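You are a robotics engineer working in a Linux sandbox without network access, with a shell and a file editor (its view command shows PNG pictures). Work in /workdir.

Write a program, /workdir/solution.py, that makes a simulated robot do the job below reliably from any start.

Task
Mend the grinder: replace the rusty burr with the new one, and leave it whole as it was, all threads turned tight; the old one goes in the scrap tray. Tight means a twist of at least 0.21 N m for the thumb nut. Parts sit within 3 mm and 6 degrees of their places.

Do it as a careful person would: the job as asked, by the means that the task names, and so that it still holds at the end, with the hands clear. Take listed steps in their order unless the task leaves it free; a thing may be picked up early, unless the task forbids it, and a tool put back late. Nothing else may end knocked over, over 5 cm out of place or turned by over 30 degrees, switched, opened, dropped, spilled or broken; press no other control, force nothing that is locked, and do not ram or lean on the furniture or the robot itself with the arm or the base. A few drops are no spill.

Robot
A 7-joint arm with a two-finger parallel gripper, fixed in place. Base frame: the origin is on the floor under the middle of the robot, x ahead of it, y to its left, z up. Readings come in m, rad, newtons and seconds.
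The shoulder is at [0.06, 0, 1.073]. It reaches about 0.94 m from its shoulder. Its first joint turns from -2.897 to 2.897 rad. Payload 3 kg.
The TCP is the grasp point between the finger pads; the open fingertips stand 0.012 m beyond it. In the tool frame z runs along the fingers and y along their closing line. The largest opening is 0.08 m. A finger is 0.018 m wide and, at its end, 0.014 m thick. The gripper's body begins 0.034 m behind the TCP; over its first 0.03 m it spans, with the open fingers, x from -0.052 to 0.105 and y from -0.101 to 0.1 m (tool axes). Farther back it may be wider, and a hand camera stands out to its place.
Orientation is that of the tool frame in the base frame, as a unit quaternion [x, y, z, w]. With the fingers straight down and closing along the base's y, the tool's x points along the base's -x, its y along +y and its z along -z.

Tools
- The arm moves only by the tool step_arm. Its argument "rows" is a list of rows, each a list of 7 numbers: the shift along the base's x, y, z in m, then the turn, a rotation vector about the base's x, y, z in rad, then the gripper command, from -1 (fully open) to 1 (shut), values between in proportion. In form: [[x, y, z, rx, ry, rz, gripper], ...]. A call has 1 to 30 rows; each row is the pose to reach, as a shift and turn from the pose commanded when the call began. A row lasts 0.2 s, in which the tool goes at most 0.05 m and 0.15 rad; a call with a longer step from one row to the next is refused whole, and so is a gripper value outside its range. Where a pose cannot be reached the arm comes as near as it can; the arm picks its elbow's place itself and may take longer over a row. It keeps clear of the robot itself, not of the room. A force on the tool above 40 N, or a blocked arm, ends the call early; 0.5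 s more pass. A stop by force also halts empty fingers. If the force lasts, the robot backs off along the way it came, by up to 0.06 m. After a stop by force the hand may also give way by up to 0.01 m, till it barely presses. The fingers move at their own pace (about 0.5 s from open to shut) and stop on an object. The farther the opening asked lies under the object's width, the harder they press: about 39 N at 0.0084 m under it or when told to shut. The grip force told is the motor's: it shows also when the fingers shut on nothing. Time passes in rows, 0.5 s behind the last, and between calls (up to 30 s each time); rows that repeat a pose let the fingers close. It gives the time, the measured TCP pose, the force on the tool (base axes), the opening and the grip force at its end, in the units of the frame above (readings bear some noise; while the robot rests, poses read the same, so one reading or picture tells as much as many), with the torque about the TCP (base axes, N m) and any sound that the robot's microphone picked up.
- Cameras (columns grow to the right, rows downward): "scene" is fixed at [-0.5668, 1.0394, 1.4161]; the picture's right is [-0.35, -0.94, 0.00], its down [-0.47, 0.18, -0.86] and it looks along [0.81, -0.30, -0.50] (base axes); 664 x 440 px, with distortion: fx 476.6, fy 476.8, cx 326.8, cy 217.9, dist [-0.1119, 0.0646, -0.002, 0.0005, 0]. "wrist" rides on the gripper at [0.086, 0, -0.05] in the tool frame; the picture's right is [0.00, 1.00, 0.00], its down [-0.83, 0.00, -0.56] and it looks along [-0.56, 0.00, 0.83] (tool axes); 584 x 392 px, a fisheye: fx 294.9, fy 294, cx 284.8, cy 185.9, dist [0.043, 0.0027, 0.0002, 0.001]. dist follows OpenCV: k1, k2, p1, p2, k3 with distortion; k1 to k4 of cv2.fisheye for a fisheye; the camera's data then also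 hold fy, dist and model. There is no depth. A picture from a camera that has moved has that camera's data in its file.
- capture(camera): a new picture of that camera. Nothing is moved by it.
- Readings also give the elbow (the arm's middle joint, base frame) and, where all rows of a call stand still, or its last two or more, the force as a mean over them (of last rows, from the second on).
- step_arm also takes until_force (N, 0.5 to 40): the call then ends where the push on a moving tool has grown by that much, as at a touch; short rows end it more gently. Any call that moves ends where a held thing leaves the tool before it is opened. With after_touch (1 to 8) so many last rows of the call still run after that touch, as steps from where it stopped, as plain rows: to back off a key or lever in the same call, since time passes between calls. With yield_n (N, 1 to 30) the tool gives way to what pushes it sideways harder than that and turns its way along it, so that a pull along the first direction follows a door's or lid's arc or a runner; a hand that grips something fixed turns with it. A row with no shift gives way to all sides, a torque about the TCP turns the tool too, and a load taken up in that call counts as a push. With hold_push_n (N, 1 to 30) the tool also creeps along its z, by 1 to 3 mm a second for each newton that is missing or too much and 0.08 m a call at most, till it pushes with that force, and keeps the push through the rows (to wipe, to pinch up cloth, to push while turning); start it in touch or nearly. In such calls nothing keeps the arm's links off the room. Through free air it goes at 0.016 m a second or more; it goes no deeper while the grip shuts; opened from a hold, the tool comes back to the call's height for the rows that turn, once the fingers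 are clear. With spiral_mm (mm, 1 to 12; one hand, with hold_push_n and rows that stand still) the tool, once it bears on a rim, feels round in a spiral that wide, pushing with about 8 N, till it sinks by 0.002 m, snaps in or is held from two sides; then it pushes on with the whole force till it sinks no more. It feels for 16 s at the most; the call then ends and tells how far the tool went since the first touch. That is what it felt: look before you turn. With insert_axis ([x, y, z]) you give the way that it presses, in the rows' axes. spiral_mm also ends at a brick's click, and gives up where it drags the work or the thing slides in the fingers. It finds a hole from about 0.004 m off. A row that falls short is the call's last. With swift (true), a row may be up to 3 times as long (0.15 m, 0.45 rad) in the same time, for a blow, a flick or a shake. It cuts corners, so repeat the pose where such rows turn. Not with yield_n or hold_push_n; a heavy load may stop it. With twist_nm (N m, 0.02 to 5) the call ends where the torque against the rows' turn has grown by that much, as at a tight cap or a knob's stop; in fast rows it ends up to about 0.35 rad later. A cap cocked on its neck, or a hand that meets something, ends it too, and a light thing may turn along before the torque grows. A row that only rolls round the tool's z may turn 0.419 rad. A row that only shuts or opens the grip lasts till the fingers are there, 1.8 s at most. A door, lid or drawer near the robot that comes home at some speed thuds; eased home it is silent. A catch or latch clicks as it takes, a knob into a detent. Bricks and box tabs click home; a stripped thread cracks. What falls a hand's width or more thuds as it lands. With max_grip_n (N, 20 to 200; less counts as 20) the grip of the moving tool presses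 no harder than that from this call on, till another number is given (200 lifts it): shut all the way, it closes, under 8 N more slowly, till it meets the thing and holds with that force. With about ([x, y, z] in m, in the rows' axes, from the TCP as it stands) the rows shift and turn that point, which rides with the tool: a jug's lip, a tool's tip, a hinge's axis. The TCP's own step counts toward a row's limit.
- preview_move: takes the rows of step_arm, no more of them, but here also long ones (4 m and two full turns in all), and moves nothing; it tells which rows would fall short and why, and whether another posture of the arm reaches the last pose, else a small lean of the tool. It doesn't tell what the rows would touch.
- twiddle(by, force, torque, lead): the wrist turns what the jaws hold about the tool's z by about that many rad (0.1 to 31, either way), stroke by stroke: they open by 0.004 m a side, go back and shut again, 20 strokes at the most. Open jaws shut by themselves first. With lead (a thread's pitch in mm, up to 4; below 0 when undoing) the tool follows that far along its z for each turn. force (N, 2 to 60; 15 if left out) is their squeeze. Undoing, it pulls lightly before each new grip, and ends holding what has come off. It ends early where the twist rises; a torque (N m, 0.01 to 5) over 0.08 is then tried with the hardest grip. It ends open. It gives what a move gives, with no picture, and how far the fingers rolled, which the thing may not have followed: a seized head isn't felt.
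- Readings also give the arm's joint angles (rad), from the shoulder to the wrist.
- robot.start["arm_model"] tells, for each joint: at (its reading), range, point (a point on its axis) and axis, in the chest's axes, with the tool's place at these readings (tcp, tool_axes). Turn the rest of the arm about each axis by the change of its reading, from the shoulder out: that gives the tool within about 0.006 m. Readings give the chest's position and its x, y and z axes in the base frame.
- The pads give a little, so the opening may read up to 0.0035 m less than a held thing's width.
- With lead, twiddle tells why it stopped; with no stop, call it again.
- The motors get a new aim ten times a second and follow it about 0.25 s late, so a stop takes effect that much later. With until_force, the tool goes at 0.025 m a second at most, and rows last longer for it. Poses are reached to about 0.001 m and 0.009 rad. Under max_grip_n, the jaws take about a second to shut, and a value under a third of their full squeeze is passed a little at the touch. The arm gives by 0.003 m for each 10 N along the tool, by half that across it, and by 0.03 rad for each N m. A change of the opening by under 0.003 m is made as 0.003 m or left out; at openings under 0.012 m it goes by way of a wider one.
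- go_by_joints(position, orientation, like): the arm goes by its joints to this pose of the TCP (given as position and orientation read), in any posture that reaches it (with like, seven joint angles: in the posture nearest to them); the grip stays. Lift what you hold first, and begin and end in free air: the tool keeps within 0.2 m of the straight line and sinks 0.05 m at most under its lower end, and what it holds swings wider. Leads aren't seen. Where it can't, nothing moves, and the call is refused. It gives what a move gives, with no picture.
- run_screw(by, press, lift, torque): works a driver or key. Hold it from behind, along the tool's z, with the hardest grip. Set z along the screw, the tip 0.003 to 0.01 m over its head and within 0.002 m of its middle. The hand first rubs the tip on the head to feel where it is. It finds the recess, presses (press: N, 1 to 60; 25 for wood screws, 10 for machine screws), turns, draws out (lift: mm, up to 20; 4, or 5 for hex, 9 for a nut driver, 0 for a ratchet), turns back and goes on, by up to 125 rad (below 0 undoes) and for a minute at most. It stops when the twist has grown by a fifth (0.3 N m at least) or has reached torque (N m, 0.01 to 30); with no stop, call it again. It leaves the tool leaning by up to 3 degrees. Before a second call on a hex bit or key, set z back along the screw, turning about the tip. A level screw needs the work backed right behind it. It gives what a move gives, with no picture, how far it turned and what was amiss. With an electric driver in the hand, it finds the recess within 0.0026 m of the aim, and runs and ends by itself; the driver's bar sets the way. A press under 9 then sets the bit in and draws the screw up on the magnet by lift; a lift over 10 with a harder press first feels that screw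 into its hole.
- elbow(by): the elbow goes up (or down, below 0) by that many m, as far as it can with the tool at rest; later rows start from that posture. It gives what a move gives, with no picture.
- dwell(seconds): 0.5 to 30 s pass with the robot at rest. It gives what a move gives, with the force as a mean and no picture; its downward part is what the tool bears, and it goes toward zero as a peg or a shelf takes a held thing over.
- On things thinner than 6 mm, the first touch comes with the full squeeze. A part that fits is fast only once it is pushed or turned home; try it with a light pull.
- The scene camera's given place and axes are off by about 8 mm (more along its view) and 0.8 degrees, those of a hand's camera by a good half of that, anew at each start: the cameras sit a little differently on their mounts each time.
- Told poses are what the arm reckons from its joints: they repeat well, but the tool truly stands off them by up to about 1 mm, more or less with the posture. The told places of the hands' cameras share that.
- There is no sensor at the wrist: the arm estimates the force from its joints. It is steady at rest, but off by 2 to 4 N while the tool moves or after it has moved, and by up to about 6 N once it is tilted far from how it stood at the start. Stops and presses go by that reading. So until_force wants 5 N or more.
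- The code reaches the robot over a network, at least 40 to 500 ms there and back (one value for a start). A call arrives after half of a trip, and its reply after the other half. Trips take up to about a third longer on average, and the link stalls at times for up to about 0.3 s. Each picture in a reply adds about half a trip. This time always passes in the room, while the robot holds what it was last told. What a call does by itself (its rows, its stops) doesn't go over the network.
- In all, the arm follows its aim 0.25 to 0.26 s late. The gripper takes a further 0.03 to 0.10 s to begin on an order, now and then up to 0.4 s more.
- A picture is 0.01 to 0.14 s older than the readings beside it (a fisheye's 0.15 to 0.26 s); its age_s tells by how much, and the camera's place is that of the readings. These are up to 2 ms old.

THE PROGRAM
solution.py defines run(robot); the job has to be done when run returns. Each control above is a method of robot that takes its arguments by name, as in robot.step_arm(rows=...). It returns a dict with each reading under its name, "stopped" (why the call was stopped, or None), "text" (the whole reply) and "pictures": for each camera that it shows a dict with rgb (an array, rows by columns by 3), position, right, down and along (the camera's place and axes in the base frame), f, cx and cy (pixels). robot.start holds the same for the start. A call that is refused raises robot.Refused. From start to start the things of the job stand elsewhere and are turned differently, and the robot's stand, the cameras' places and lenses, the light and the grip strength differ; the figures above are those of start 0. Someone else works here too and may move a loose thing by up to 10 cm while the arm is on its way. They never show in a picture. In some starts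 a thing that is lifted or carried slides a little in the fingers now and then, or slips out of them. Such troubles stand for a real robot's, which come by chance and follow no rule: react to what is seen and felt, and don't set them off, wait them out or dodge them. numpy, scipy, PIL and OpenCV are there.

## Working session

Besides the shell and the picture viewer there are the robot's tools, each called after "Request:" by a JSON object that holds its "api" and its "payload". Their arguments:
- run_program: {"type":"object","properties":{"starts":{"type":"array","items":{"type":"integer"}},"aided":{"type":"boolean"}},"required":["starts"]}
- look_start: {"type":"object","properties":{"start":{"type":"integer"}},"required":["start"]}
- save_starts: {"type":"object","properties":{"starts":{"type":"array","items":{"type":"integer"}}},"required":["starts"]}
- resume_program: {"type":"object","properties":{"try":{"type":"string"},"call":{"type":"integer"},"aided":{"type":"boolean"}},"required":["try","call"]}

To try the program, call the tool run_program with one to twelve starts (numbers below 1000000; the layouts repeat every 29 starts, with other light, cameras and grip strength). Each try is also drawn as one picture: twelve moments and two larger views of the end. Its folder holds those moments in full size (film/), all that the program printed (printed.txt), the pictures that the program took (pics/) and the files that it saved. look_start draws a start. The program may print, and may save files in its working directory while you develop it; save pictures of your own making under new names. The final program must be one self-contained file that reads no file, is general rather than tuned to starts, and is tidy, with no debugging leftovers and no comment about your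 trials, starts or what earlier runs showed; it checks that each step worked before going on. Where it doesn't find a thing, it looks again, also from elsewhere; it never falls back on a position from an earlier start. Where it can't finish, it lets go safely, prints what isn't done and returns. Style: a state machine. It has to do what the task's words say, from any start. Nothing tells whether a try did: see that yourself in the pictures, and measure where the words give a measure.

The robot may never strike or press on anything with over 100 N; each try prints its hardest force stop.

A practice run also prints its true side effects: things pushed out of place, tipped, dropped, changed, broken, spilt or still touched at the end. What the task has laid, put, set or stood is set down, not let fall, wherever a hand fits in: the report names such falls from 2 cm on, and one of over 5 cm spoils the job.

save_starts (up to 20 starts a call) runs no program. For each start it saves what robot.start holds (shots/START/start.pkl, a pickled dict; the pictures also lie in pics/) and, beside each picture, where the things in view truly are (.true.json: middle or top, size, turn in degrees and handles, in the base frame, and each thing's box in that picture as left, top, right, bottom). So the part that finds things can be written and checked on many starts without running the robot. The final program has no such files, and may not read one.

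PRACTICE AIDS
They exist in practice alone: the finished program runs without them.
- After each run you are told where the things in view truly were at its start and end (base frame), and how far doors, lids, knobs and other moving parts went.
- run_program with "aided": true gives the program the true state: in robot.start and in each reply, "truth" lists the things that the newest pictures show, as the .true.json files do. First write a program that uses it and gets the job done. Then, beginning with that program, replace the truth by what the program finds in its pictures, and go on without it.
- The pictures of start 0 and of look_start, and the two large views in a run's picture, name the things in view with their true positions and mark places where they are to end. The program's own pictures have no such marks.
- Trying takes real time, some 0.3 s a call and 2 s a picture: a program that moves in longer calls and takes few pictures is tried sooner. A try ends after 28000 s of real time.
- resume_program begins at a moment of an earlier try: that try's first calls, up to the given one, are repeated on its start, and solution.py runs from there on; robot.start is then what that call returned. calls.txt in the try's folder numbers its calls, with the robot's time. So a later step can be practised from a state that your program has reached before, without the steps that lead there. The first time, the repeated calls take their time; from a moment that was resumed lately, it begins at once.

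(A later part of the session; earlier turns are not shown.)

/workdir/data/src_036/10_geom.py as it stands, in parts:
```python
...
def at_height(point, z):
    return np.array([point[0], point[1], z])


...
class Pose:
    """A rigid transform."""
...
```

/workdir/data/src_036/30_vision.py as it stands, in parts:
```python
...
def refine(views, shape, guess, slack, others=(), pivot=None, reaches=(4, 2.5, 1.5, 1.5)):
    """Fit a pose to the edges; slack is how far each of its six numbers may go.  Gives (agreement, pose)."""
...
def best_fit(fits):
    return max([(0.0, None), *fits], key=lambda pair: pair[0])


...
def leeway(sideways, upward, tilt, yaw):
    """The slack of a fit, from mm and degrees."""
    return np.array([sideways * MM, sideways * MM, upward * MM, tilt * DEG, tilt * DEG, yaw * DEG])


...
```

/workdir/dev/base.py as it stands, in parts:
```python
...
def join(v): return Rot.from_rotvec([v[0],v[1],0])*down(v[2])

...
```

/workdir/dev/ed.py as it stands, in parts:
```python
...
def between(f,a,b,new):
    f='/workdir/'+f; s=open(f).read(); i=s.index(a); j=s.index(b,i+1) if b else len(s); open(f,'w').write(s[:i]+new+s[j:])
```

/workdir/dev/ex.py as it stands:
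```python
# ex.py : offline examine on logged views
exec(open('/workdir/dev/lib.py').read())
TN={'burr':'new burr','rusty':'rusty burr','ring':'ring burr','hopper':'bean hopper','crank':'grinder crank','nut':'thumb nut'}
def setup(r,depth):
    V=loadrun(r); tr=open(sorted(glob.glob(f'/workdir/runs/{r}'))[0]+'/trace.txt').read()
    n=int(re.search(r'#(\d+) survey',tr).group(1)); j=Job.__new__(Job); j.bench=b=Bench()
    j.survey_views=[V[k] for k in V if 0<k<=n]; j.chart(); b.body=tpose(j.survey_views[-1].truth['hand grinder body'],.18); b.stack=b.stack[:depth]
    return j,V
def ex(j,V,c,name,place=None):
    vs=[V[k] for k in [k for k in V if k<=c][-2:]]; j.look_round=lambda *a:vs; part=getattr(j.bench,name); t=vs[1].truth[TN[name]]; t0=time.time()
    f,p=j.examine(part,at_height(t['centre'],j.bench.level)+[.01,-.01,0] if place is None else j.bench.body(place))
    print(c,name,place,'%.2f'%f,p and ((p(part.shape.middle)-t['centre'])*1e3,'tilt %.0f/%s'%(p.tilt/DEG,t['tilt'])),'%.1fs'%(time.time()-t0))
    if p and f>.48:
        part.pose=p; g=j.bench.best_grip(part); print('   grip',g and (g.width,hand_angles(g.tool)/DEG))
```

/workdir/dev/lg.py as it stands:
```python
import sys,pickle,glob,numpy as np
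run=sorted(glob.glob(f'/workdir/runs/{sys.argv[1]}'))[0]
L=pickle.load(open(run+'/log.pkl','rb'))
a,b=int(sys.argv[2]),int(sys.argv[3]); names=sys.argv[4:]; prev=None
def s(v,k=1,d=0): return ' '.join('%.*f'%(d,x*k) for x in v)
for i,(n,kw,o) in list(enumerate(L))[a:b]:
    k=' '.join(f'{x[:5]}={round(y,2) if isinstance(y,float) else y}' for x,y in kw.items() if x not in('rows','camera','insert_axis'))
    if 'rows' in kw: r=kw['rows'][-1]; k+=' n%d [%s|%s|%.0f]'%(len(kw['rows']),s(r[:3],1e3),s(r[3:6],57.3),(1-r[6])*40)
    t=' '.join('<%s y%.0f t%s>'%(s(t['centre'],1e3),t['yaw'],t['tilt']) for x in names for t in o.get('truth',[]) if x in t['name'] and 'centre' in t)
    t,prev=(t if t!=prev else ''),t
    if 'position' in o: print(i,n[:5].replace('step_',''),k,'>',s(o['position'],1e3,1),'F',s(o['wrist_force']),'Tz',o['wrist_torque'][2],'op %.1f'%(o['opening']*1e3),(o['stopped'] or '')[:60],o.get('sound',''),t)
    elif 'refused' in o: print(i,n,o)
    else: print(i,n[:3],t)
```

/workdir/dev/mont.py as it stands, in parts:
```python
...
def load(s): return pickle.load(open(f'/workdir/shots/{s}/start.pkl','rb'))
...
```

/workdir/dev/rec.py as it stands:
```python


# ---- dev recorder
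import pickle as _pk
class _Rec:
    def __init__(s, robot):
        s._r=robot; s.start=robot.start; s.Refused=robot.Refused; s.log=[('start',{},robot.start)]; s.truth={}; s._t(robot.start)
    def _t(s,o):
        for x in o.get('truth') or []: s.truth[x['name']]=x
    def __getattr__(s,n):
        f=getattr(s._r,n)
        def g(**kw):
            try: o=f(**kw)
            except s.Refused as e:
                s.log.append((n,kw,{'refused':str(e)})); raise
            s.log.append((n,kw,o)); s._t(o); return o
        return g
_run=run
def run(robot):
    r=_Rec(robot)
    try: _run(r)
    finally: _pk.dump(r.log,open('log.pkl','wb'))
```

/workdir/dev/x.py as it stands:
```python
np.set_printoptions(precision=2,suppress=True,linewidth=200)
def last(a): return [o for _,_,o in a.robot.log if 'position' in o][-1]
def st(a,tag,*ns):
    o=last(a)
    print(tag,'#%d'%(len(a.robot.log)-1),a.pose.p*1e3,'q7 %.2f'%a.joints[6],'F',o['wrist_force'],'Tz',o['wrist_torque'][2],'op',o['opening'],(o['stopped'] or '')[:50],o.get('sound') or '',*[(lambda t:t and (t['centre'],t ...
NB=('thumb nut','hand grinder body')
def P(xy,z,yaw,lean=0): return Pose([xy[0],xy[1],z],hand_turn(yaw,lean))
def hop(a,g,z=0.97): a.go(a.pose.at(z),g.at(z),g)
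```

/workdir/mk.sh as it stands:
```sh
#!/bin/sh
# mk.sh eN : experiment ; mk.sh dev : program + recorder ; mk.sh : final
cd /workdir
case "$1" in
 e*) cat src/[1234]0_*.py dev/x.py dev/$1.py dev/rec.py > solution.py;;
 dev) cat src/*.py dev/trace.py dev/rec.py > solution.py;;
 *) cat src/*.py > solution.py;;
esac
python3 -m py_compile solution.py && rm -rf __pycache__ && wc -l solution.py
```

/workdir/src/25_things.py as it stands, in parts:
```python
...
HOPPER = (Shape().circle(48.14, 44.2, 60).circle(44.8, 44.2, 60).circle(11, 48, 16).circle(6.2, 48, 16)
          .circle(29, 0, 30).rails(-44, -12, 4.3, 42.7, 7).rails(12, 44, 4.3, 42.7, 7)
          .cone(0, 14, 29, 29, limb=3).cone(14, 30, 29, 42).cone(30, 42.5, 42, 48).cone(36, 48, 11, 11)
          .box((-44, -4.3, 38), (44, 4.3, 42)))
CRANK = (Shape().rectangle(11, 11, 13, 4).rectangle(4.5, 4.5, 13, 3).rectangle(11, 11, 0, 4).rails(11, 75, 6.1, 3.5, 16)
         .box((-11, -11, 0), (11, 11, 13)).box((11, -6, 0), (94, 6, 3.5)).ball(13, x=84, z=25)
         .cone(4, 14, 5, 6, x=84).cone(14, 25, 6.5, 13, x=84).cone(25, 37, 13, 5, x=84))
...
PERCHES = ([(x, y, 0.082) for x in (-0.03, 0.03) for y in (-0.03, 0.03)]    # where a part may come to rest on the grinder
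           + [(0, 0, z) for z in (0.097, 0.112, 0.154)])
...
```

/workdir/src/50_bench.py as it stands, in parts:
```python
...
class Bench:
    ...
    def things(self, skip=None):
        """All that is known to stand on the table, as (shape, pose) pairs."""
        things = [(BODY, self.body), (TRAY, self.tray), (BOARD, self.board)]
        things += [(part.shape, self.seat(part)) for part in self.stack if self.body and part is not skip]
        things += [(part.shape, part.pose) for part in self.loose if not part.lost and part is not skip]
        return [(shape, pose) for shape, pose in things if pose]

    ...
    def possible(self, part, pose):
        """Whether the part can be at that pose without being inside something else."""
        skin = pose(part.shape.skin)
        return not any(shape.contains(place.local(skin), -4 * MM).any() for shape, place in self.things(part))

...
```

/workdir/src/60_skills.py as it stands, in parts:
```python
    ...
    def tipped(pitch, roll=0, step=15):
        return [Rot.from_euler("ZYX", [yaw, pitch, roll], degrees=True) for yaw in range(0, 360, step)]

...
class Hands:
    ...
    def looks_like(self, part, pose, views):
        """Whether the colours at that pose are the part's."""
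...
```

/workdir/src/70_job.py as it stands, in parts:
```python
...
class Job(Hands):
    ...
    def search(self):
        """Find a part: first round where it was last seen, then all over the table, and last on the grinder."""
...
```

```bash
cd /workdir && grep -n "^#18[0-9]\|^#19[0-4]" runs/043_start91/trace.txt | cut -c1-140; python3 dev/lg.py 043_start91 181 196 "bean hopper" "hand grinder body" | cut -c1-250; python3 - <<'E'
import pickle,numpy as np
L=pickle.load(open('runs/043_start91/log.pkl','rb'))
for i in (186,187,188): print(i,np.round(np.array(L[i][1].get('rows',[[0]*7])),4).tolist()[-2:], L[i][2]['text'][:500].replace('\n',' | '))
E
```

```text
20:#180 examine crank 0.66 [547.5 365.1 734.1] tilt 72.5 | err [-0.5  0.1  0.1] tilt 73 dyaw 1.2
21:#180 search == done t 363
22:#184 follow_body 0.76 [457.1 558.9 720.1] -87.1 | err [0.1 0.9 0.1] -0.1
23:#189 follow_body 0.70 [457.2 558.9 720.1] -87.0 | err [0.2 0.9 0.1] -0.0
24:#189 take_off == done t 390
25:#192 lower 207.4 [436.1 575.3 947.5]
26:#194 PUT hopper 0.026498422697924354 -216.63223577906223 [0.458, 0.658, 0.772]
181   n2 [0 0 0|0 0 0|36] > 587.2 400.1 877.8 F -2 0 0 Tz -0.04 op 36.2   <457 558 852 y-93 t0> <457 558 810 y-87 t0>
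182   n13 [-130 159 68|-0 0 -73|36] > 457.4 559.8 946.3 F -1 -0 -0 Tz -0.05 op 36.2   
183   n3 [-0 -0 4|0 -0 0|36] > 457.2 558.8 949.3 F -2 1 -1 Tz 0.0 op 36.2   
184 cap 
185   n3 [-0 0 -20|-0 -0 -0|36] > 457.4 559.1 929.7 F -1 0 1 Tz 0.02 op 36.2   
186  until=7 n16 [-0 -0 -54|0 0 0|36] > 457.5 559.3 876.2 F 0 -0 2 Tz 0.0 op 36.2   
187   n2 [0 0 0|0 0 0|11] > 457.2 559.0 876.5 F -0 0 1 Tz 0.03 op 21.4 stopped in row 2: the force on the tool passed its limit at   
188  until=11 n8 [0 0 85|0 0 0|11] > 457.1 558.8 961.0 F -1 1 -2 Tz -0.12 op 21.4   <457 558 937 y-93 t0> <457 558 810 y-87 t0>
189 cap <457 558 936 y-93 t0> <457 558 810 y-87 t0>
190   n4 [-21 16 0|-0 -0 0|11] > 435.7 574.8 961.5 F 1 1 -1 Tz -0.1 op 21.4   <436 574 937 y-93 t0> <457 558 810 y-87 t0>
191  until=7 n30 [-0 -0 -221|0 0 0|11] > 435.8 575.2 948.0 F -1 0 -1 Tz 0.01 op 21.4 stopped in row 7: the force on the tool changed by as much a  <436 573 923 y-93 t2> <457 558 810 y-87 t0>
192  until=7 n30 [-0 -0 -208|0 0 0|11] > 436.1 575.3 947.5 F -0 1 -0 Tz 0.02 op 21.4 stopped in row 4: the force on the tool changed by as much a  <436 573 923 y-94 t4> <457 558 810 y-87 t0>
193   n2 [0 0 0|0 0 0|36] > 435.5 575.7 947.8 F -1 1 1 Tz -0.04 op 36.5   <452 588 900 y-143 t35> <457 558 810 y-87 t0>
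194  until=11 n4 [0 0 33|0 0 0|36] > 435.5 574.7 980.7 F -1 1 1 Tz -0.13 op 36.5   <458 658 772 y-167 t123> <457 558 810 y-87 t0>
195   n2 [0 0 0|0 0 0|80] > 435.5 574.7 980.5 F -1 1 1 Tz -0.13 op 80.0   
186 [[-0.0, -0.0, -0.0531, 0.0, 0.0, 0.0, 0.1], [-0.0, -0.0, -0.0536, 0.0, 0.0, 0.0, 0.1]] t: 383.6 | position: [0.4575, 0.5593, 0.8762] | orientation: [0.725, -0.689, -0.001, -0.001] | wrist_force: [0.0, -0.4, 2.3] | wrist_torque: [0.02, -0.05, 0.0] | opening: 0.0362 | finger_force: 0.1 | joint angles: [0.915, 0.646, 0.045, 1.651, -0.035, 0.845, -0.649] | elbow: [0.2132, 0.2051, 1.276] | joints allow a turn about the tool's z of: [3.142, -3.316] | chest position: [0.0001, -0.0001, 1.0729] | chest axes: [[1.0, 0.0, 0.0], [0.0, 1.0, 0.0], [0.0, 0.0, 1.0]]
187 [[0.0, 0.0, 0.0, 0.0, 0.0, 0.0, 0.725], [0.0, 0.0, 0.0, 0.0, 0.0, 0.0, 0.725]] t: 385.1 | position: [0.4572, 0.559, 0.8765] | orientation: [0.725, -0.689, -0.001, -0.001] | wrist_force: [-0.1, 0.5, 1.3] | mean force: [-0.82, -0.81, 2.96] | wrist_torque: [-0.21, -0.07, 0.03] | opening: 0.0214 | finger_force: 45.2 | joint angles: [0.915, 0.642, 0.045, 1.655, -0.035, 0.845, -0.648] | elbow: [0.2132, 0.2051, 1.276] | joints allow a turn about the tool's z of: [3.142, -3.316] | chest position: [0.0001, -0.0001, 1.0729] | chest axes: [[1.0, 0.0, 0.0], [0.0, 1.0, 0.0], [0.0, 0.0, 1.0]] | stops so far: 1, 
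188 [[0.0, 0.0, 0.0846, 0.0, 0.0, 0.0, 0.725], [0.0, 0.0, 0.0846, 0.0, 0.0, 0.0, 0.725]] t: 389.5 | position: [0.4571, 0.5588, 0.961] | orientation: [0.725, -0.689, -0.001, -0.001] | wrist_force: [-1.1, 1.2, -1.7] | wrist_torque: [-0.15, -0.17, -0.12] | opening: 0.0214 | finger_force: 45.1 | joint angles: [0.902, 0.524, 0.061, 1.616, -0.035, 1.002, -0.648] | elbow: [0.198, 0.1828, 1.305] | joints allow a turn about the tool's z of: [2.967, -3.316] | chest position: [0.0001, -0.0001, 1.0729] | chest axes: [[1.0, 0.0, 0.0], [0.0, 1.0, 0.0], [0.0, 0.0, 1.0]] | stops so far: 1, the hardest at 75 N
```

```bash
cd /workdir && python3 - <<'E'
import pickle,glob,numpy as np
n=0
for f in sorted(glob.glob('runs/*/log.pkl')):
    try: L=pickle.load(open(f,'rb'))
    except Exception as e: continue
    n+=1
    for i,(c,k,o) in enumerate(L):
        s=o.get('stopped')
        if s and 'passed its limit' in s:
            p=[x for _,_,x in L[:i] if 'opening' in x][-1]
            print(f[5:-8],i,c,{a:b for a,b in k.items() if a!='rows'},np.round(k.get('rows',[[0]])[-1],3),'op %.0f>%.0f'%(p['opening']*1e3,o['opening']*1e3),'z %.0f'%(o['position'][2]*1e3),'ff',o['finger_force'],s[10:18],s[s.index('at ',40):][:9])
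print(n)
E
grep -l max_grip_n dev/*.py src/*.py
```

```text
024_start25 68 step_arm {} [-0.091 -0.099 -0.207  0.003 -0.009 -1.561  0.6  ] op 27>27 z 908 ff 34.9  row 14: at 45 N (
024_start25 72 step_arm {} [-0.021 -0.031 -0.209 -0.033  0.021 -0.273  0.6  ] op 27>27 z 903 ff 34.7  row 4:  at 40 N (
024_start25 76 step_arm {} [-0.024 -0.038 -0.206 -0.058  0.034 -0.271  0.6  ] op 27>27 z 902 ff 35.2  row 6:  at 48 N (
024_start25 80 step_arm {} [ 0.003 -0.054 -0.2   -0.113  0.039  0.199  0.6  ] op 27>27 z 901 ff 35.4  row 4:  at 52 N (
024_start25 84 step_arm {} [ 0.003 -0.057 -0.199 -0.126  0.042  0.198  0.6  ] op 27>27 z 903 ff 35.0  row 3:  at 118 N 
024_start25 88 step_arm {} [ 0.005 -0.05  -0.202 -0.108  0.036  0.199  0.6  ] op 27>27 z 901 ff 34.8  row 4:  at 50 N (
024_start25 92 step_arm {} [-0.013 -0.035 -0.199 -0.087  0.046 -0.154  0.6  ] op 27>27 z 902 ff 35.4  row 4:  at 147 N 
024_start25 96 step_arm {} [-0.014 -0.037 -0.199 -0.098  0.054 -0.154  0.6  ] op 27>27 z 904 ff 34.6  row 3:  at 111 N 
024_start25 100 step_arm {} [-0.011 -0.028 -0.201 -0.035  0.02  -0.154  0.6  ] op 27>27 z 902 ff 35.2  row 4:  at 54 N (
024_start25 104 step_arm {} [ 0.007 -0.05  -0.196 -0.113  0.039  0.196  0.6  ] op 27>27 z 902 ff 35.0  row 3:  at 80 N (
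024_start25 108 step_arm {} [ 0.006 -0.049 -0.197 -0.107  0.041  0.196  0.6  ] op 27>27 z 902 ff 34.7  row 3:  at 108 N 
024_start25 112 step_arm {} [ 0.007 -0.048 -0.197 -0.102  0.04   0.196  0.6  ] op 27>27 z 903 ff 35.6  row 3:  at 134 N 
024_start25 116 step_arm {} [ 0.006 -0.048 -0.197 -0.095  0.041  0.196  0.6  ] op 27>27 z 902 ff 35.1  row 4:  at 83 N (
024_start25 120 step_arm {} [ 0.005 -0.05  -0.197 -0.109  0.043  0.196  0.6  ] op 27>27 z 903 ff 34.6  row 3:  at 108 N 
024_start25 124 step_arm {} [ 0.005 -0.05  -0.197 -0.107  0.044  0.196  0.6  ] op 27>27 z 905 ff 35.1  row 3:  at 80 N (
024_start25 128 step_arm {} [-0.045 -0.034 -0.195 -0.233 -0.176  2.224  0.6  ] op 27>27 z 902 ff 35.3  row 3:  at 127 N 
024_start38 65 step_arm {} [-0.109  0.049 -0.176  0.058 -0.067 -1.699  0.6  ] op 28>28 z 756 ff 37.5  row 19: at 103 N 
032_start61 295 step_arm {} [0.    0.    0.    0.    0.    0.    0.725] op 44>22 z 742 ff 35.8  row 2:  at 40 N (
034_start86 307 step_arm {'until_force': 7} [ 0.     0.    -0.006  0.     0.     0.     0.725] op 22>22 z 876 ff 42.5  row 2:  at 40 N (
043_start91 187 step_arm {} [0.    0.    0.    0.    0.    0.    0.725] op 36>21 z 876 ff 45.2  row 2:  at 75 N (
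91
```

```bash
cd /workdir && cat > solution.py <<'E'
import numpy as np
from scipy.spatial.transform import Rotation as Rot
def run(robot):
    o=robot.start; p0=np.array(o['position']); y=Rot.from_quat(o['orientation']).as_matrix()[:,1]
    g=lambda w:float(1-w/40)
    def go(p):
        nonlocal o
        for _ in range(2):
            o=robot.step_arm(rows=[[*map(float,(p-o['position'])*.8),0,0,0,g(36)]]*2)
    def shut(ws,**k):
        nonlocal o
        t=o['t']; o=robot.step_arm(rows=[[0,0,.00025*(i+1)*('until_force' in k),0,0,0,g(w)] for i,w in enumerate(ws)],**k)
        s=o['stopped'] or ''
        r=('H'+s[s.index('at ',40)+3:][:3] if 'limit' in s else 'u' if s else '.'),o['t']-t,o['finger_force'],np.dot(o['wrist_force'],y)
        o=robot.step_arm(rows=[[0,0,0,0,0,0,g(36)]]*2); return r
    c=p0+[-.0004,-.001,0]
    for name,ws,k in (('direct',[11,11],{}),('two',[27,11,11],{}),('ramp',[30,26.8,23.6,20.4,17,11],{}),('three',[28,24,20,11],{}),('max',[11,11],{'max_grip_n':60})):
        for off in(0,1.3,-1.3,2.2):
            R=[]
            for u in(8,12,16,20,25,30):
                go(c+y*off*1e-3); R.append(shut(ws,until_force=u,**k))
            print(name,off,' '.join(r[0] for r in R),np.round(R[-1][1:],1))
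E
```

```text
(no output)
```

Request:
{"api": "resume_program", "payload": {"try": "043_start91", "call": 186}}

```text
start 91: the program ran to its end; ended at 1116 s after 480 calls; force stops 0; side effects: none; picture: runs/044_start91/film.png
truly, at the start (base frame, m): hand grinder body middle [0.457, 0.558, 0.81], turned -87.0 degrees; new burr middle [0.58, 0.381, 0.735], turned 49.0 degrees; ring burr middle [0.457, 0.558, 0.82], turned -87.0 degrees; bean hopper middle [0.457, 0.558, 0.852], turned -87.0 degrees; grinder crank middle [0.459, 0.515, 0.895], turned -87.0 degrees; thumb nut middle [0.457, 0.558, 0.898], turned -87.0 degrees; mill scrap top [0.373, 0.728, 0.724], turned -55.0 degrees
truly, at the end (base frame, m): hand grinder body middle [0.457, 0.558, 0.81], turned -87.0 degrees; new burr middle [0.582, 0.381, 0.735], turned 50.0 degrees; ring burr middle [0.456, 0.557, 0.82], turned -95.0 degrees; bean hopper middle [0.457, 0.557, 0.852], turned -110.0 degrees; grinder crank middle [0.548, 0.365, 0.734], turned 92.0 degrees; thumb nut middle [0.32, 0.58, 0.729], turned -105.0 degrees; rusty burr middle [0.457, 0.558, 0.819], turned -88.0 degrees; mill scrap top [0.373, 0.728, 0.724], turned -55.0 degrees; scrap tray middle [0.373, 0.728, 0.734], turned -55.0 degrees; grinder parts board middle [0.771, 0.472, 0.73], turned -57.0 degrees
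direct 0 . . . . . . [ 1.5 45.1  0.5]
direct 1.3 . . . . . . [ 1.4 45.1 -0.7]
direct -1.3 . . . . . . [ 1.5 45.   4.2]
direct 2.2 . . . . . . [ 1.5 44.9 -3.5]
two 0 . . . . . . [ 1.8 45.2  1.1]
two 1.3 . . . . . . [ 1.5 41.2 -2.3]
two -1.3 . . . . . . [ 1.7 40.5  3.3]
two 2.2 . . . . . . [ 1.9 40.4 -2.2]
ramp 0 . . . . . . [ 2.3 43.9  0.5]
ramp 1.3 . . . . . . [ 2.2 45.  -1.6]
ramp -1.3 . . . . . . [ 2.5 44.4  4.5]
ramp 2.2 . . . . . . [ 2.3 44.2 -1.2]
three 0 . . . . . . [ 2.2 44.5  0.7]
three 1.3 . . . . . . [ 2.7 44.8  0.5]
three -1.3 . . . . . . [ 1.9 39.9  4.2]
three 2.2 . . . . . . [ 2.  38.2 -1.8]
max 0 . . . . . . [ 1.5 40.8 -0. ]
max 1.3 . . . . . . [ 1.5 40.5 -0.5]
max -1.3 . . . . . . [ 1.5 39.8  4.3]
max 2.2 u . . . . . [ 1.5 40.8 -3.9]
```

```bash
cd /workdir && cat > solution.py <<'E'
import numpy as np
def run(robot):
    print(robot.start['position'])
    for i in range(12):
        o=robot.step_arm(rows=[[0,0,0,0,0,0,.725]]*2)
        print(o['stopped'] and o['stopped'][:70],o['wrist_force'],o['finger_force'],end=' | ')
        robot.step_arm(rows=[[0,0,0,0,0,0,.1]]*2)
E
python3 dev/lg.py 034_start86 305 309 "bean hopper" | cut -c1-220; python3 dev/lg.py 032_start61 294 297 "grinder crank" | cut -c1-220
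```

```text
305   n2 [0 -0 0|0 -0 0|11] > 350.9 741.6 955.4 F 0 0 -1 Tz 0.28 op 21.6   <352 742 931 y31 t0>
306  until=7 n22 [0 0 -86|0 0 0|11] > 351.3 741.7 876.1 F -1 0 2 Tz 0.22 op 21.6 stopped in row 22: the force on the tool changed by as much   <352 742 852 y31 t0>
307  until=7 n2 [0 0 -6|0 0 0|11] > 351.5 741.8 876.1 F 0 -0 -3 Tz 0.13 op 21.6 stopped in row 2: the force on the tool passed its limit at   <352 742 852 y30 t0>
308   n2 [0 0 0|0 0 0|36] > 351.4 742.1 876.7 F 0 -1 -2 Tz 0.09 op 35.7   
294  until=7 n7 [0 0 -35|0 0 0|44] > 600.0 422.2 741.7 F 2 0 1 Tz -0.01 op 44.1   <595 377 747 y-97 t0>
295   n2 [0 0 0|0 0 0|11] > 599.6 422.4 741.5 F 1 -0 1 Tz 0.06 op 21.9 stopped in row 2: the force on the tool passed its limit at   
296   n28 [-215 115 188|0 -0 19|11] > 384.2 537.4 929.9 F 0 -0 1 Tz 0.06 op 21.9   <395 493 935 y-78 t0>
```

Request:
{"api": "resume_program", "payload": {"try": "043_start91", "call": 186}}

```text
start 91: the program ran to its end; ended at 419 s after 24 calls; force stops 1, the hardest at 75 N; side effects: none; picture: runs/045_start91/film.png
truly, at the start (base frame, m): hand grinder body middle [0.457, 0.558, 0.81], turned -87.0 degrees; new burr middle [0.58, 0.381, 0.735], turned 49.0 degrees; ring burr middle [0.457, 0.558, 0.82], turned -87.0 degrees; bean hopper middle [0.457, 0.558, 0.852], turned -87.0 degrees; grinder crank middle [0.459, 0.515, 0.895], turned -87.0 degrees; thumb nut middle [0.457, 0.558, 0.898], turned -87.0 degrees; mill scrap top [0.373, 0.728, 0.724], turned -55.0 degrees
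truly, at the end (base frame, m): hand grinder body middle [0.457, 0.558, 0.81], turned -87.0 degrees; new burr middle [0.582, 0.381, 0.735], turned 50.0 degrees; ring burr middle [0.458, 0.559, 0.82], turned -92.0 degrees; bean hopper middle [0.457, 0.558, 0.852], turned -92.0 degrees; grinder crank middle [0.548, 0.365, 0.734], turned 92.0 degrees; thumb nut middle [0.32, 0.58, 0.729], turned -105.0 degrees; rusty burr middle [0.457, 0.559, 0.819], turned -88.0 degrees; mill scrap top [0.373, 0.728, 0.724], turned -55.0 degrees; scrap tray middle [0.373, 0.728, 0.734], turned -55.0 degrees; grinder parts board middle [0.771, 0.472, 0.73], turned -57.0 degrees
[0.4576, 0.5592, 0.8762]
stopped in row 2: the force on the tool passed its limit at 75 N (the  [-0.1, 0.5, 1.3] 44.4 | None [0.3, 0.5, 1.3] 44.7 | None [-0.8, 0.9, 0.6] 44.3 | None [-0.8, 1.1, 0.5] 44.9 | None [-0.8, 1.0, 0.6] 44.9 | None [-1.0, 0.8, 0.7] 45.5 | None [-0.9, 0.9, 0.3] 44.7 | None [-0.9, 1.0, 0.5] 44.9 | None [-0.8, 1.0, 0.4] 45.3 | None [-0.8, 0.9, 0.3] 44.7 | None [-0.8, 1.0, 0.3] 44.8 | None [-0.7, 1.0, 0.4] 44.8 |
```

```bash
cd /workdir && cat > solution.py <<'E'
import numpy as np
def run(robot):
    g=lambda w:float(1-w/40)
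    o=robot.step_arm(rows=[[0,0,0,0,0,0,g(w)] for w in (36,11,11)])
    print('delayed',o['stopped'] and o['stopped'][:70],o['wrist_force'],o['finger_force'])
E
```

```text
(no output)
```

Request:
{"api": "resume_program", "payload": {"try": "043_start91", "call": 186}}

```text
start 91: the program ran to its end; ended at 385 s after 1 calls; force stops 0; side effects: mill hopper is still touched; picture: runs/046_start91/film.png
truly, at the start (base frame, m): hand grinder body middle [0.457, 0.558, 0.81], turned -87.0 degrees; new burr middle [0.58, 0.381, 0.735], turned 49.0 degrees; ring burr middle [0.457, 0.558, 0.82], turned -87.0 degrees; bean hopper middle [0.457, 0.558, 0.852], turned -87.0 degrees; grinder crank middle [0.459, 0.515, 0.895], turned -87.0 degrees; thumb nut middle [0.457, 0.558, 0.898], turned -87.0 degrees; mill scrap top [0.373, 0.728, 0.724], turned -55.0 degrees
truly, at the end (base frame, m): hand grinder body middle [0.457, 0.558, 0.81], turned -87.0 degrees; new burr middle [0.582, 0.381, 0.735], turned 50.0 degrees; ring burr middle [0.458, 0.558, 0.82], turned -89.0 degrees; bean hopper middle [0.458, 0.558, 0.852], turned -93.0 degrees; grinder crank middle [0.548, 0.365, 0.734], turned 92.0 degrees; thumb nut middle [0.32, 0.58, 0.729], turned -105.0 degrees; rusty burr middle [0.457, 0.558, 0.819], turned -88.0 degrees; mill scrap top [0.373, 0.728, 0.724], turned -55.0 degrees; scrap tray middle [0.373, 0.728, 0.734], turned -55.0 degrees; grinder parts board middle [0.771, 0.472, 0.73], turned -57.0 degrees
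delayed None [0.1, -0.2, 2.4] 44.4
```

```bash
cd /workdir && cat > solution.py <<'E'
import numpy as np
def run(robot):
    o=robot.start; c=np.array(o['position'])+[-.0004,-.001,0]; rng=np.random.default_rng(1)
    g=lambda w:float(1-w/40)
    R={'direct':[0,[]],'ramp':[0,[]]}
    for rep in range(60):
      for name,ws in (('direct',[11]),('ramp',[28,24,20,11]),('ramp',[28,24,20,11])):
        rows=[]
        while len(rows)+len(ws)+2<=30:
            d=[*map(float,c+rng.uniform(-1,1,3)*[.0012,.0012,.0005]-o['position']),0,0,0]
            rows+=[d+[g(w)] for w in [36]+ws+[36]]; R[name][0]+=1
        o=robot.step_arm(rows=rows); s=o['stopped']
        if s: R[name][1].append(s[s.index('at ',40)+3:][:4] if 'limit' in s else s[:50]); o=robot.step_arm(rows=[[0,0,0,0,0,0,g(36)]])
    for k in R: print(k,R[k][0],len(R[k][1]),R[k][1][:20])
E
```

```text
(no output)
```

Request:
{"api": "resume_program", "payload": {"try": "043_start91", "call": 186}}

```text
start 91: the program ran to its end; ended at 2369 s after 181 calls; force stops 1, the hardest at 40 N; side effects: none; picture: runs/047_start91/film.png
truly, at the start (base frame, m): hand grinder body middle [0.457, 0.558, 0.81], turned -87.0 degrees; new burr middle [0.58, 0.381, 0.735], turned 49.0 degrees; ring burr middle [0.457, 0.558, 0.82], turned -87.0 degrees; bean hopper middle [0.457, 0.558, 0.852], turned -87.0 degrees; grinder crank middle [0.459, 0.515, 0.895], turned -87.0 degrees; thumb nut middle [0.457, 0.558, 0.898], turned -87.0 degrees; mill scrap top [0.373, 0.728, 0.724], turned -55.0 degrees
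truly, at the end (base frame, m): hand grinder body middle [0.458, 0.558, 0.81], turned -87.0 degrees; new burr middle [0.582, 0.381, 0.735], turned 50.0 degrees; ring burr middle [0.458, 0.559, 0.82], turned -59.0 degrees; bean hopper middle [0.457, 0.558, 0.852], turned -110.0 degrees; grinder crank middle [0.548, 0.365, 0.734], turned 92.0 degrees; thumb nut middle [0.32, 0.58, 0.729], turned -105.0 degrees; rusty burr middle [0.457, 0.559, 0.819], turned -86.0 degrees; mill scrap top [0.373, 0.728, 0.724], turned -55.0 degrees; scrap tray middle [0.373, 0.728, 0.734], turned -55.0 degrees; grinder parts board middle [0.771, 0.472, 0.73], turned -57.0 degrees
direct 600 0 []
ramp 600 1 ['40 N']
```

```bash
cd /workdir && python3 - <<'E'
import sys; sys.path.insert(0,'/workdir/dev')
from ed import *
J='src/70_job.py'; S='src/60_skills.py'; B='src/50_bench.py'
between(S,'def resting_turns','class Hands','''def tipped(pitches, rolls=(0,), step=15):
    """Orientations with these pitches and rolls, turned all round in steps; all in degrees."""
    return [Rot.from_euler("ZYX", [yaw, pitch, roll], degrees=True)
            for pitch in pitches for roll in rolls for yaw in range(0, 360, step)]


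def resting_turns(part):
    """The ways a part may rest: standing, fallen over, propped against something."""
    if part.shape is CRANK:
        fallen = [turn for pitch, roll in ((3, 73), (-4, 110), (-12, 155)) for turn in tipped([pitch], (-roll, roll), 5)]
        return tipped([0], step=5), fallen, tipped((-50, -25, 25, 50), range(0, 360, 45), 12)
    inverted = tipped([180], step=360)
    if part.shape is HOPPER:
        return tipped([0])[:12], tipped([67]) + inverted, tipped((15, 30, 48, 85, 103, 121, 139, 157))
    return tipped([0], step=360) + tipped([22], step=45), tipped([90]) + inverted, tipped((45, 68, 112, 135, 158), step=24)


''')
between(S,'''        for turns, doubt in zip(resting_turns''','''        fit, pose = best_fit(fits)
        if pose is None''','''        for turns, doubt, enough in zip(resting_turns(part), (0.0, 0.04, 0.06), (0.7, 0.48, 0.0)):
            guesses = [Pose(at_height(place - turn.apply(part.shape.middle), level - turn.apply(part.shape.skin)[:, 2].min()), turn)
                       for turn in turns for level in levels]
            for _, guess in search(views, part.shape, guesses, max(0.4 * size, 0.028), bench.things(), keep=6):
                fit, pose = refine(views, part.shape, guess, leeway(5, 5, 12, 12), bench.things(), reaches=(6, 4, 3, 2, 1.5, 1.5))
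                if bench.possible(part, pose) and self.looks_like(part, pose, views):
                    fits.append((fit - doubt, pose))
            if best_fit(fits)[0] > enough:
                break
''')
exec(open('/workdir/dev/ex.py').read())
j,V=setup('043_start91',2)
for c in(216,230,295): ex(j,V,c,'hopper')
j,V=setup('042_start91',2); ex(j,V,250,'hopper',PERCHES[5])
j,V=setup('042_start93',1); ex(j,V,314,'ring',PERCHES[1])
for r,c in(('030_start25',52),('031_start25',50),('032_start61',48),('035_start76',48)):
    j,V=setup(r,5); ex(j,V,c,'burr')
E
./mk.sh dev
```

```text
216 hopper None 0.62 (array([-0.09, -0.33, -0.26]), 'tilt 122/123') 9.5s
   grip (0.058, array([ -9.85, -21.61,  65.49]))
230 hopper None 0.70 (array([-0.16, -0.01, -0.78]), 'tilt 123/123') 9.8s
   grip (0.058, array([ -5.86, -16.14,  70.04]))
295 hopper None 0.59 (array([-0.48,  0.14, -0.36]), 'tilt 122/123') 7.1s
   grip (0.004, array([-13.04, -24.24,  61.72]))
250 hopper (0, 0, 0.112) 0.76 (array([ 0.6 ,  0.36, -0.26]), 'tilt 59/60') 8.7s
   grip (0.004, array([ 10.51,  33.89, 115.95]))
314 ring (-0.03, 0.03, 0.082) 0.58 (array([ 0.4 , -0.06,  0.57]), 'tilt 41/42') 1.3s
   grip (0.049, array([-19.03, -11.43,  94.09]))
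52 burr None 0.69 (array([ 1.58, -0.18,  0.  ]), 'tilt 0/0') 1.3s
   grip (0.029, array([0.  , 0.  , 0.02]))
50 burr None 0.66 (array([ 1.58, -0.04,  0.  ]), 'tilt 0/0') 1.2s
   grip (0.029, array([0.  , 0.  , 0.05]))
48 burr None 0.66 (array([-1.55,  0.81,  0.  ]), 'tilt 0/0') 1.2s
   grip (0.029, array([-12.42, -46.37, 165.01]))
48 burr None 0.53 (array([ 0.37, -0.8 ,  0.  ]), 'tilt 0/0') 1.2s
   grip (0.029, array([ 33.93,  33.95, -44.99]))
2008 solution.py
```

```bash
cd /workdir && cp -r src data/src_048 && ./mk.sh dev
```

```text
2008 solution.py
```

Request:
{"api": "run_program", "payload": {"starts": [96,97,98,99,100,101,102,103,104,105], "aided": true}}

```text
start 96: the program ran to its end; ended at 835 s after 429 calls; force stops 0; side effects: none; picture: runs/048_start96/film.png
truly, at the start (base frame, m): hand grinder body middle [0.708, 0.042, 0.81], turned -46.0 degrees; new burr middle [0.54, -0.221, 0.739], turned 95.0 degrees; ring burr middle [0.708, 0.042, 0.82], turned -46.0 degrees; bean hopper middle [0.708, 0.042, 0.852], turned -46.0 degrees; grinder crank middle [0.738, 0.011, 0.895], turned -46.0 degrees; thumb nut middle [0.708, 0.042, 0.898], turned -46.0 degrees; mill scrap top [0.638, 0.248, 0.724], turned -87.0 degrees
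truly, at the end (base frame, m): hand grinder body middle [0.708, 0.043, 0.81], turned -46.0 degrees; ring burr middle [0.707, 0.044, 0.82], turned -45.0 degrees; bean hopper middle [0.708, 0.043, 0.852], turned -46.0 degrees; grinder crank middle [0.738, 0.012, 0.895], turned -46.0 degrees; thumb nut middle [0.708, 0.043, 0.898], turned -44.0 degrees; rusty burr middle [0.641, 0.248, 0.739], turned -110.0 degrees; mill scrap top [0.638, 0.248, 0.724], turned -87.0 degrees; scrap tray middle [0.638, 0.248, 0.734], turned -87.0 degrees
the thumb nut is tight at 0.29 N m
the grinder is mended, and the rusty burr is in the scrap tray

start 97: the program ran to its end; ended at 950 s after 408 calls; force stops 0; side effects: none; picture: runs/048_start97/film.png
truly, at the start (base frame, m): hand grinder body middle [0.387, 0.454, 0.81], turned -8.0 degrees; new burr middle [0.537, 0.333, 0.739], turned 70.0 degrees; ring burr middle [0.387, 0.454, 0.82], turned -8.0 degrees; bean hopper middle [0.387, 0.454, 0.852], turned -8.0 degrees; grinder crank middle [0.429, 0.448, 0.895], turned -8.0 degrees; thumb nut middle [0.387, 0.454, 0.898], turned -8.0 degrees; rusty burr middle [0.387, 0.454, 0.819], turned -8.0 degrees; mill scrap top [0.363, 0.675, 0.724], turned -83.0 degrees
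truly, at the end (base frame, m): hand grinder body middle [0.386, 0.456, 0.81], turned -9.0 degrees; new burr middle [0.387, 0.456, 0.819], turned 91.0 degrees; ring burr middle [0.387, 0.456, 0.82], turned -9.0 degrees; bean hopper middle [0.386, 0.456, 0.852], turned -9.0 degrees; grinder crank middle [0.428, 0.449, 0.895], turned -10.0 degrees; thumb nut middle [0.386, 0.456, 0.898], turned 37.0 degrees; rusty burr middle [0.363, 0.675, 0.739], turned 116.0 degrees; mill scrap top [0.363, 0.675, 0.724], turned -83.0 degrees
the thumb nut is tight at 0.40 N m
the grinder is mended, and the rusty burr is in the scrap tray

start 98: the program ran to its end; ended at 921 s after 478 calls; force stops 0; side effects: none; picture: runs/048_start98/film.png
truly, at the start (base frame, m): hand grinder body middle [0.401, 0.626, 0.81], turned -57.0 degrees; new burr middle [0.559, 0.621, 0.735], turned -162.0 degrees; ring burr middle [0.401, 0.626, 0.82], turned -57.0 degrees; bean hopper middle [0.401, 0.626, 0.852], turned -57.0 degrees; grinder crank middle [0.424, 0.59, 0.895], turned -57.0 degrees; thumb nut middle [0.401, 0.626, 0.898], turned -57.0 degrees; rusty burr middle [0.401, 0.626, 0.819], turned -57.0 degrees; mill scrap top [0.255, 0.811, 0.724], turned -68.0 degrees
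truly, at the end (base frame, m): hand grinder body middle [0.4, 0.627, 0.81], turned -57.0 degrees; new burr middle [0.4, 0.627, 0.819], turned 35.0 degrees; ring burr middle [0.4, 0.626, 0.82], turned -57.0 degrees; bean hopper middle [0.4, 0.627, 0.852], turned -57.0 degrees; grinder crank middle [0.424, 0.591, 0.895], turned -58.0 degrees; thumb nut middle [0.4, 0.627, 0.898], turned 10.0 degrees; rusty burr middle [0.252, 0.81, 0.739], turned -9.0 degrees; mill scrap top [0.255, 0.811, 0.724], turned -68.0 degrees
pick_up: the new burr is not where it was
the thumb nut is tight at 0.34 N m
the grinder is mended, and the rusty burr is in the scrap tray

start 99: the program ran to its end; ended at 880 s after 408 calls; force stops 0; side effects: none; picture: runs/048_start99/film.png
truly, at the start (base frame, m): hand grinder body middle [0.519, 0.641, 0.81], turned -4.0 degrees; new burr middle [0.611, 0.387, 0.743], turned -101.0 degrees; ring burr middle [0.519, 0.641, 0.82], turned -4.0 degrees; bean hopper middle [0.519, 0.641, 0.852], turned -4.0 degrees; grinder crank middle [0.561, 0.638, 0.895], turned -4.0 degrees; thumb nut middle [0.519, 0.641, 0.898], turned -4.0 degrees; rusty burr middle [0.519, 0.641, 0.819], turned -4.0 degrees; mill scrap top [0.312, 0.746, 0.724], turned -55.0 degrees
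truly, at the end (base frame, m): hand grinder body middle [0.519, 0.64, 0.81], turned -6.0 degrees; new burr middle [0.519, 0.641, 0.819], turned -34.0 degrees; ring burr middle [0.518, 0.641, 0.82], turned -6.0 degrees; bean hopper middle [0.519, 0.641, 0.852], turned -7.0 degrees; grinder crank middle [0.562, 0.635, 0.895], turned -7.0 degrees; thumb nut middle [0.519, 0.64, 0.898], turned 73.0 degrees; rusty burr middle [0.309, 0.746, 0.739], turned 22.0 degrees; mill scrap top [0.312, 0.746, 0.724], turned -55.0 degrees
the thumb nut is tight at 0.47 N m
the grinder is mended, and the rusty burr is in the scrap tray

start 100: the program ran to its end; ended at 829 s after 417 calls; force stops 0; side effects: none; picture: runs/048_start100/film.png
truly, at the start (base frame, m): hand grinder body middle [0.538, 0.625, 0.81], turned -62.0 degrees; new burr middle [0.502, 0.287, 0.735], turned -125.0 degrees; ring burr middle [0.538, 0.625, 0.82], turned -62.0 degrees; bean hopper middle [0.538, 0.625, 0.852], turned -62.0 degrees; grinder crank middle [0.558, 0.587, 0.895], turned -62.0 degrees; thumb nut middle [0.538, 0.625, 0.898], turned -62.0 degrees; mill scrap top [0.344, 0.759, 0.724], turned -75.0 degrees
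truly, at the end (base frame, m): hand grinder body middle [0.538, 0.625, 0.81], turned -63.0 degrees; ring burr middle [0.537, 0.626, 0.82], turned -62.0 degrees; bean hopper middle [0.537, 0.626, 0.852], turned -64.0 degrees; grinder crank middle [0.556, 0.587, 0.895], turned -65.0 degrees; thumb nut middle [0.538, 0.625, 0.898], turned -4.0 degrees; rusty burr middle [0.336, 0.757, 0.739], turned -32.0 degrees; mill scrap top [0.344, 0.759, 0.724], turned -75.0 degrees
the thumb nut is tight at 0.39 N m
the grinder is mended, and the rusty burr is in the scrap tray

start 101: the program ran to its end; ended at 849 s after 412 calls; force stops 0; side effects: none; picture: runs/048_start101/film.png
truly, at the start (base frame, m): hand grinder body middle [0.368, 0.635, 0.81], turned -85.0 degrees; new burr middle [0.231, 0.508, 0.735], turned -67.0 degrees; ring burr middle [0.368, 0.635, 0.82], turned -85.0 degrees; bean hopper middle [0.368, 0.635, 0.852], turned -85.0 degrees; grinder crank middle [0.372, 0.593, 0.895], turned -85.0 degrees; thumb nut middle [0.368, 0.635, 0.898], turned -85.0 degrees; mill scrap top [0.191, 0.795, 0.724], turned -51.0 degrees
truly, at the end (base frame, m): hand grinder body middle [0.368, 0.636, 0.81], turned -85.0 degrees; ring burr middle [0.368, 0.636, 0.82], turned -85.0 degrees; bean hopper middle [0.368, 0.637, 0.852], turned -85.0 degrees; grinder crank middle [0.372, 0.594, 0.895], turned -85.0 degrees; thumb nut middle [0.368, 0.636, 0.898], turned -19.0 degrees; rusty burr middle [0.187, 0.795, 0.739], turned -37.0 degrees; mill scrap top [0.191, 0.795, 0.724], turned -51.0 degrees
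the thumb nut is tight at 0.40 N m
the grinder is mended, and the rusty burr is in the scrap tray

start 102: the program ran to its end; ended at 934 s after 426 calls; force stops 0; side effects: none; picture: runs/048_start102/film.png
truly, at the start (base frame, m): hand grinder body middle [0.252, 0.517, 0.81], turned -5.0 degrees; new burr middle [0.622, 0.336, 0.743], turned -62.0 degrees; ring burr middle [0.252, 0.517, 0.82], turned -5.0 degrees; bean hopper middle [0.252, 0.517, 0.852], turned -5.0 degrees; grinder crank middle [0.294, 0.513, 0.895], turned -5.0 degrees; thumb nut middle [0.252, 0.517, 0.898], turned -5.0 degrees; rusty burr middle [0.252, 0.517, 0.819], turned -5.0 degrees; mill scrap top [0.252, 0.781, 0.724], turned -55.0 degrees
truly, at the end (base frame, m): hand grinder body middle [0.251, 0.517, 0.81], turned -5.0 degrees; new burr middle [0.252, 0.517, 0.819], turned -144.0 degrees; ring burr middle [0.251, 0.517, 0.82], turned -5.0 degrees; bean hopper middle [0.251, 0.517, 0.852], turned -6.0 degrees; grinder crank middle [0.294, 0.513, 0.895], turned -6.0 degrees; thumb nut middle [0.251, 0.517, 0.898], turned 140.0 degrees; rusty burr middle [0.247, 0.78, 0.739], turned 134.0 degrees; mill scrap top [0.252, 0.781, 0.724], turned -55.0 degrees
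pick_up: the crank is not where it was
the thumb nut is tight at 0.42 N m
the grinder is mended, and the rusty burr is in the scrap tray

start 103: the program ran to its end; ended at 884 s after 407 calls; force stops 0; side effects: none; picture: runs/048_start103/film.png
truly, at the start (base frame, m): hand grinder body middle [0.548, 0.005, 0.81], turned -98.0 degrees; new burr middle [0.571, -0.215, 0.743], turned -34.0 degrees; ring burr middle [0.548, 0.005, 0.82], turned -98.0 degrees; bean hopper middle [0.548, 0.005, 0.852], turned -98.0 degrees; grinder crank middle [0.542, -0.038, 0.895], turned -98.0 degrees; thumb nut middle [0.548, 0.005, 0.898], turned -98.0 degrees; mill scrap top [0.625, 0.244, 0.724], turned -112.0 degrees
truly, at the end (base frame, m): hand grinder body middle [0.548, 0.006, 0.81], turned -98.0 degrees; new burr middle [0.549, 0.006, 0.819], turned -18.0 degrees; ring burr middle [0.549, 0.006, 0.82], turned -82.0 degrees; bean hopper middle [0.549, 0.006, 0.852], turned -98.0 degrees; grinder crank middle [0.542, -0.036, 0.895], turned -99.0 degrees; thumb nut middle [0.548, 0.006, 0.898], turned 109.0 degrees; rusty burr middle [0.625, 0.244, 0.739], turned -121.0 degrees; mill scrap top [0.625, 0.244, 0.724], turned -112.0 degrees; scrap tray middle [0.625, 0.244, 0.734], turned -112.0 degrees
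the thumb nut is tight at 0.36 N m
the grinder is mended, and the rusty burr is in the scrap tray

start 104: the program ran to its end; ended at 907 s after 407 calls; force stops 0; side effects: none; picture: runs/048_start104/film.png
truly, at the start (base frame, m): hand grinder body middle [0.305, 0.615, 0.81], turned -31.0 degrees; new burr middle [0.521, 0.561, 0.743], turned -139.0 degrees; ring burr middle [0.305, 0.615, 0.82], turned -31.0 degrees; bean hopper middle [0.305, 0.615, 0.852], turned -31.0 degrees; grinder crank middle [0.342, 0.593, 0.895], turned -31.0 degrees; thumb nut middle [0.305, 0.615, 0.898], turned -31.0 degrees; mill scrap top [0.224, 0.783, 0.724], turned -54.0 degrees
truly, at the end (base frame, m): hand grinder body middle [0.304, 0.615, 0.81], turned -31.0 degrees; ring burr middle [0.304, 0.616, 0.82], turned -31.0 degrees; bean hopper middle [0.304, 0.616, 0.852], turned -30.0 degrees; grinder crank middle [0.341, 0.593, 0.895], turned -32.0 degrees; thumb nut middle [0.304, 0.615, 0.898], turned 32.0 degrees; rusty burr middle [0.221, 0.782, 0.739], turned 26.0 degrees; mill scrap top [0.224, 0.783, 0.724], turned -54.0 degrees
the thumb nut is tight at 0.35 N m
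the grinder is mended, and the rusty burr is in the scrap tray

start 105: the program ran to its end; ended at 1016 s after 540 calls; force stops 0; side effects: none; picture: runs/048_start105/film.png
truly, at the start (base frame, m): hand grinder body middle [0.347, 0.56, 0.81], turned -77.0 degrees; new burr middle [0.339, 0.393, 0.735], turned 114.0 degrees; ring burr middle [0.347, 0.56, 0.82], turned -77.0 degrees; bean hopper middle [0.347, 0.56, 0.852], turned -77.0 degrees; grinder crank middle [0.357, 0.518, 0.895], turned -77.0 degrees; thumb nut middle [0.347, 0.56, 0.898], turned -77.0 degrees; rusty burr middle [0.347, 0.56, 0.819], turned -77.0 degrees; mill scrap top [0.186, 0.724, 0.724], turned -82.0 degrees; scrap tray middle [0.186, 0.724, 0.734], turned -82.0 degrees
truly, at the end (base frame, m): hand grinder body middle [0.347, 0.56, 0.81], turned -77.0 degrees; new burr middle [0.348, 0.56, 0.819], turned -93.0 degrees; ring burr middle [0.347, 0.56, 0.82], turned -76.0 degrees; bean hopper middle [0.347, 0.561, 0.852], turned -77.0 degrees; grinder crank middle [0.356, 0.518, 0.895], turned -78.0 degrees; thumb nut middle [0.347, 0.56, 0.898], turned -12.0 degrees; rusty burr middle [0.182, 0.724, 0.739], turned -21.0 degrees; mill scrap top [0.186, 0.724, 0.724], turned -82.0 degrees
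pick_up: the jaws did not close on the hopper
the thumb nut is tight at 0.40 N m
the grinder is mended, and the rusty burr is in the scrap tray
```

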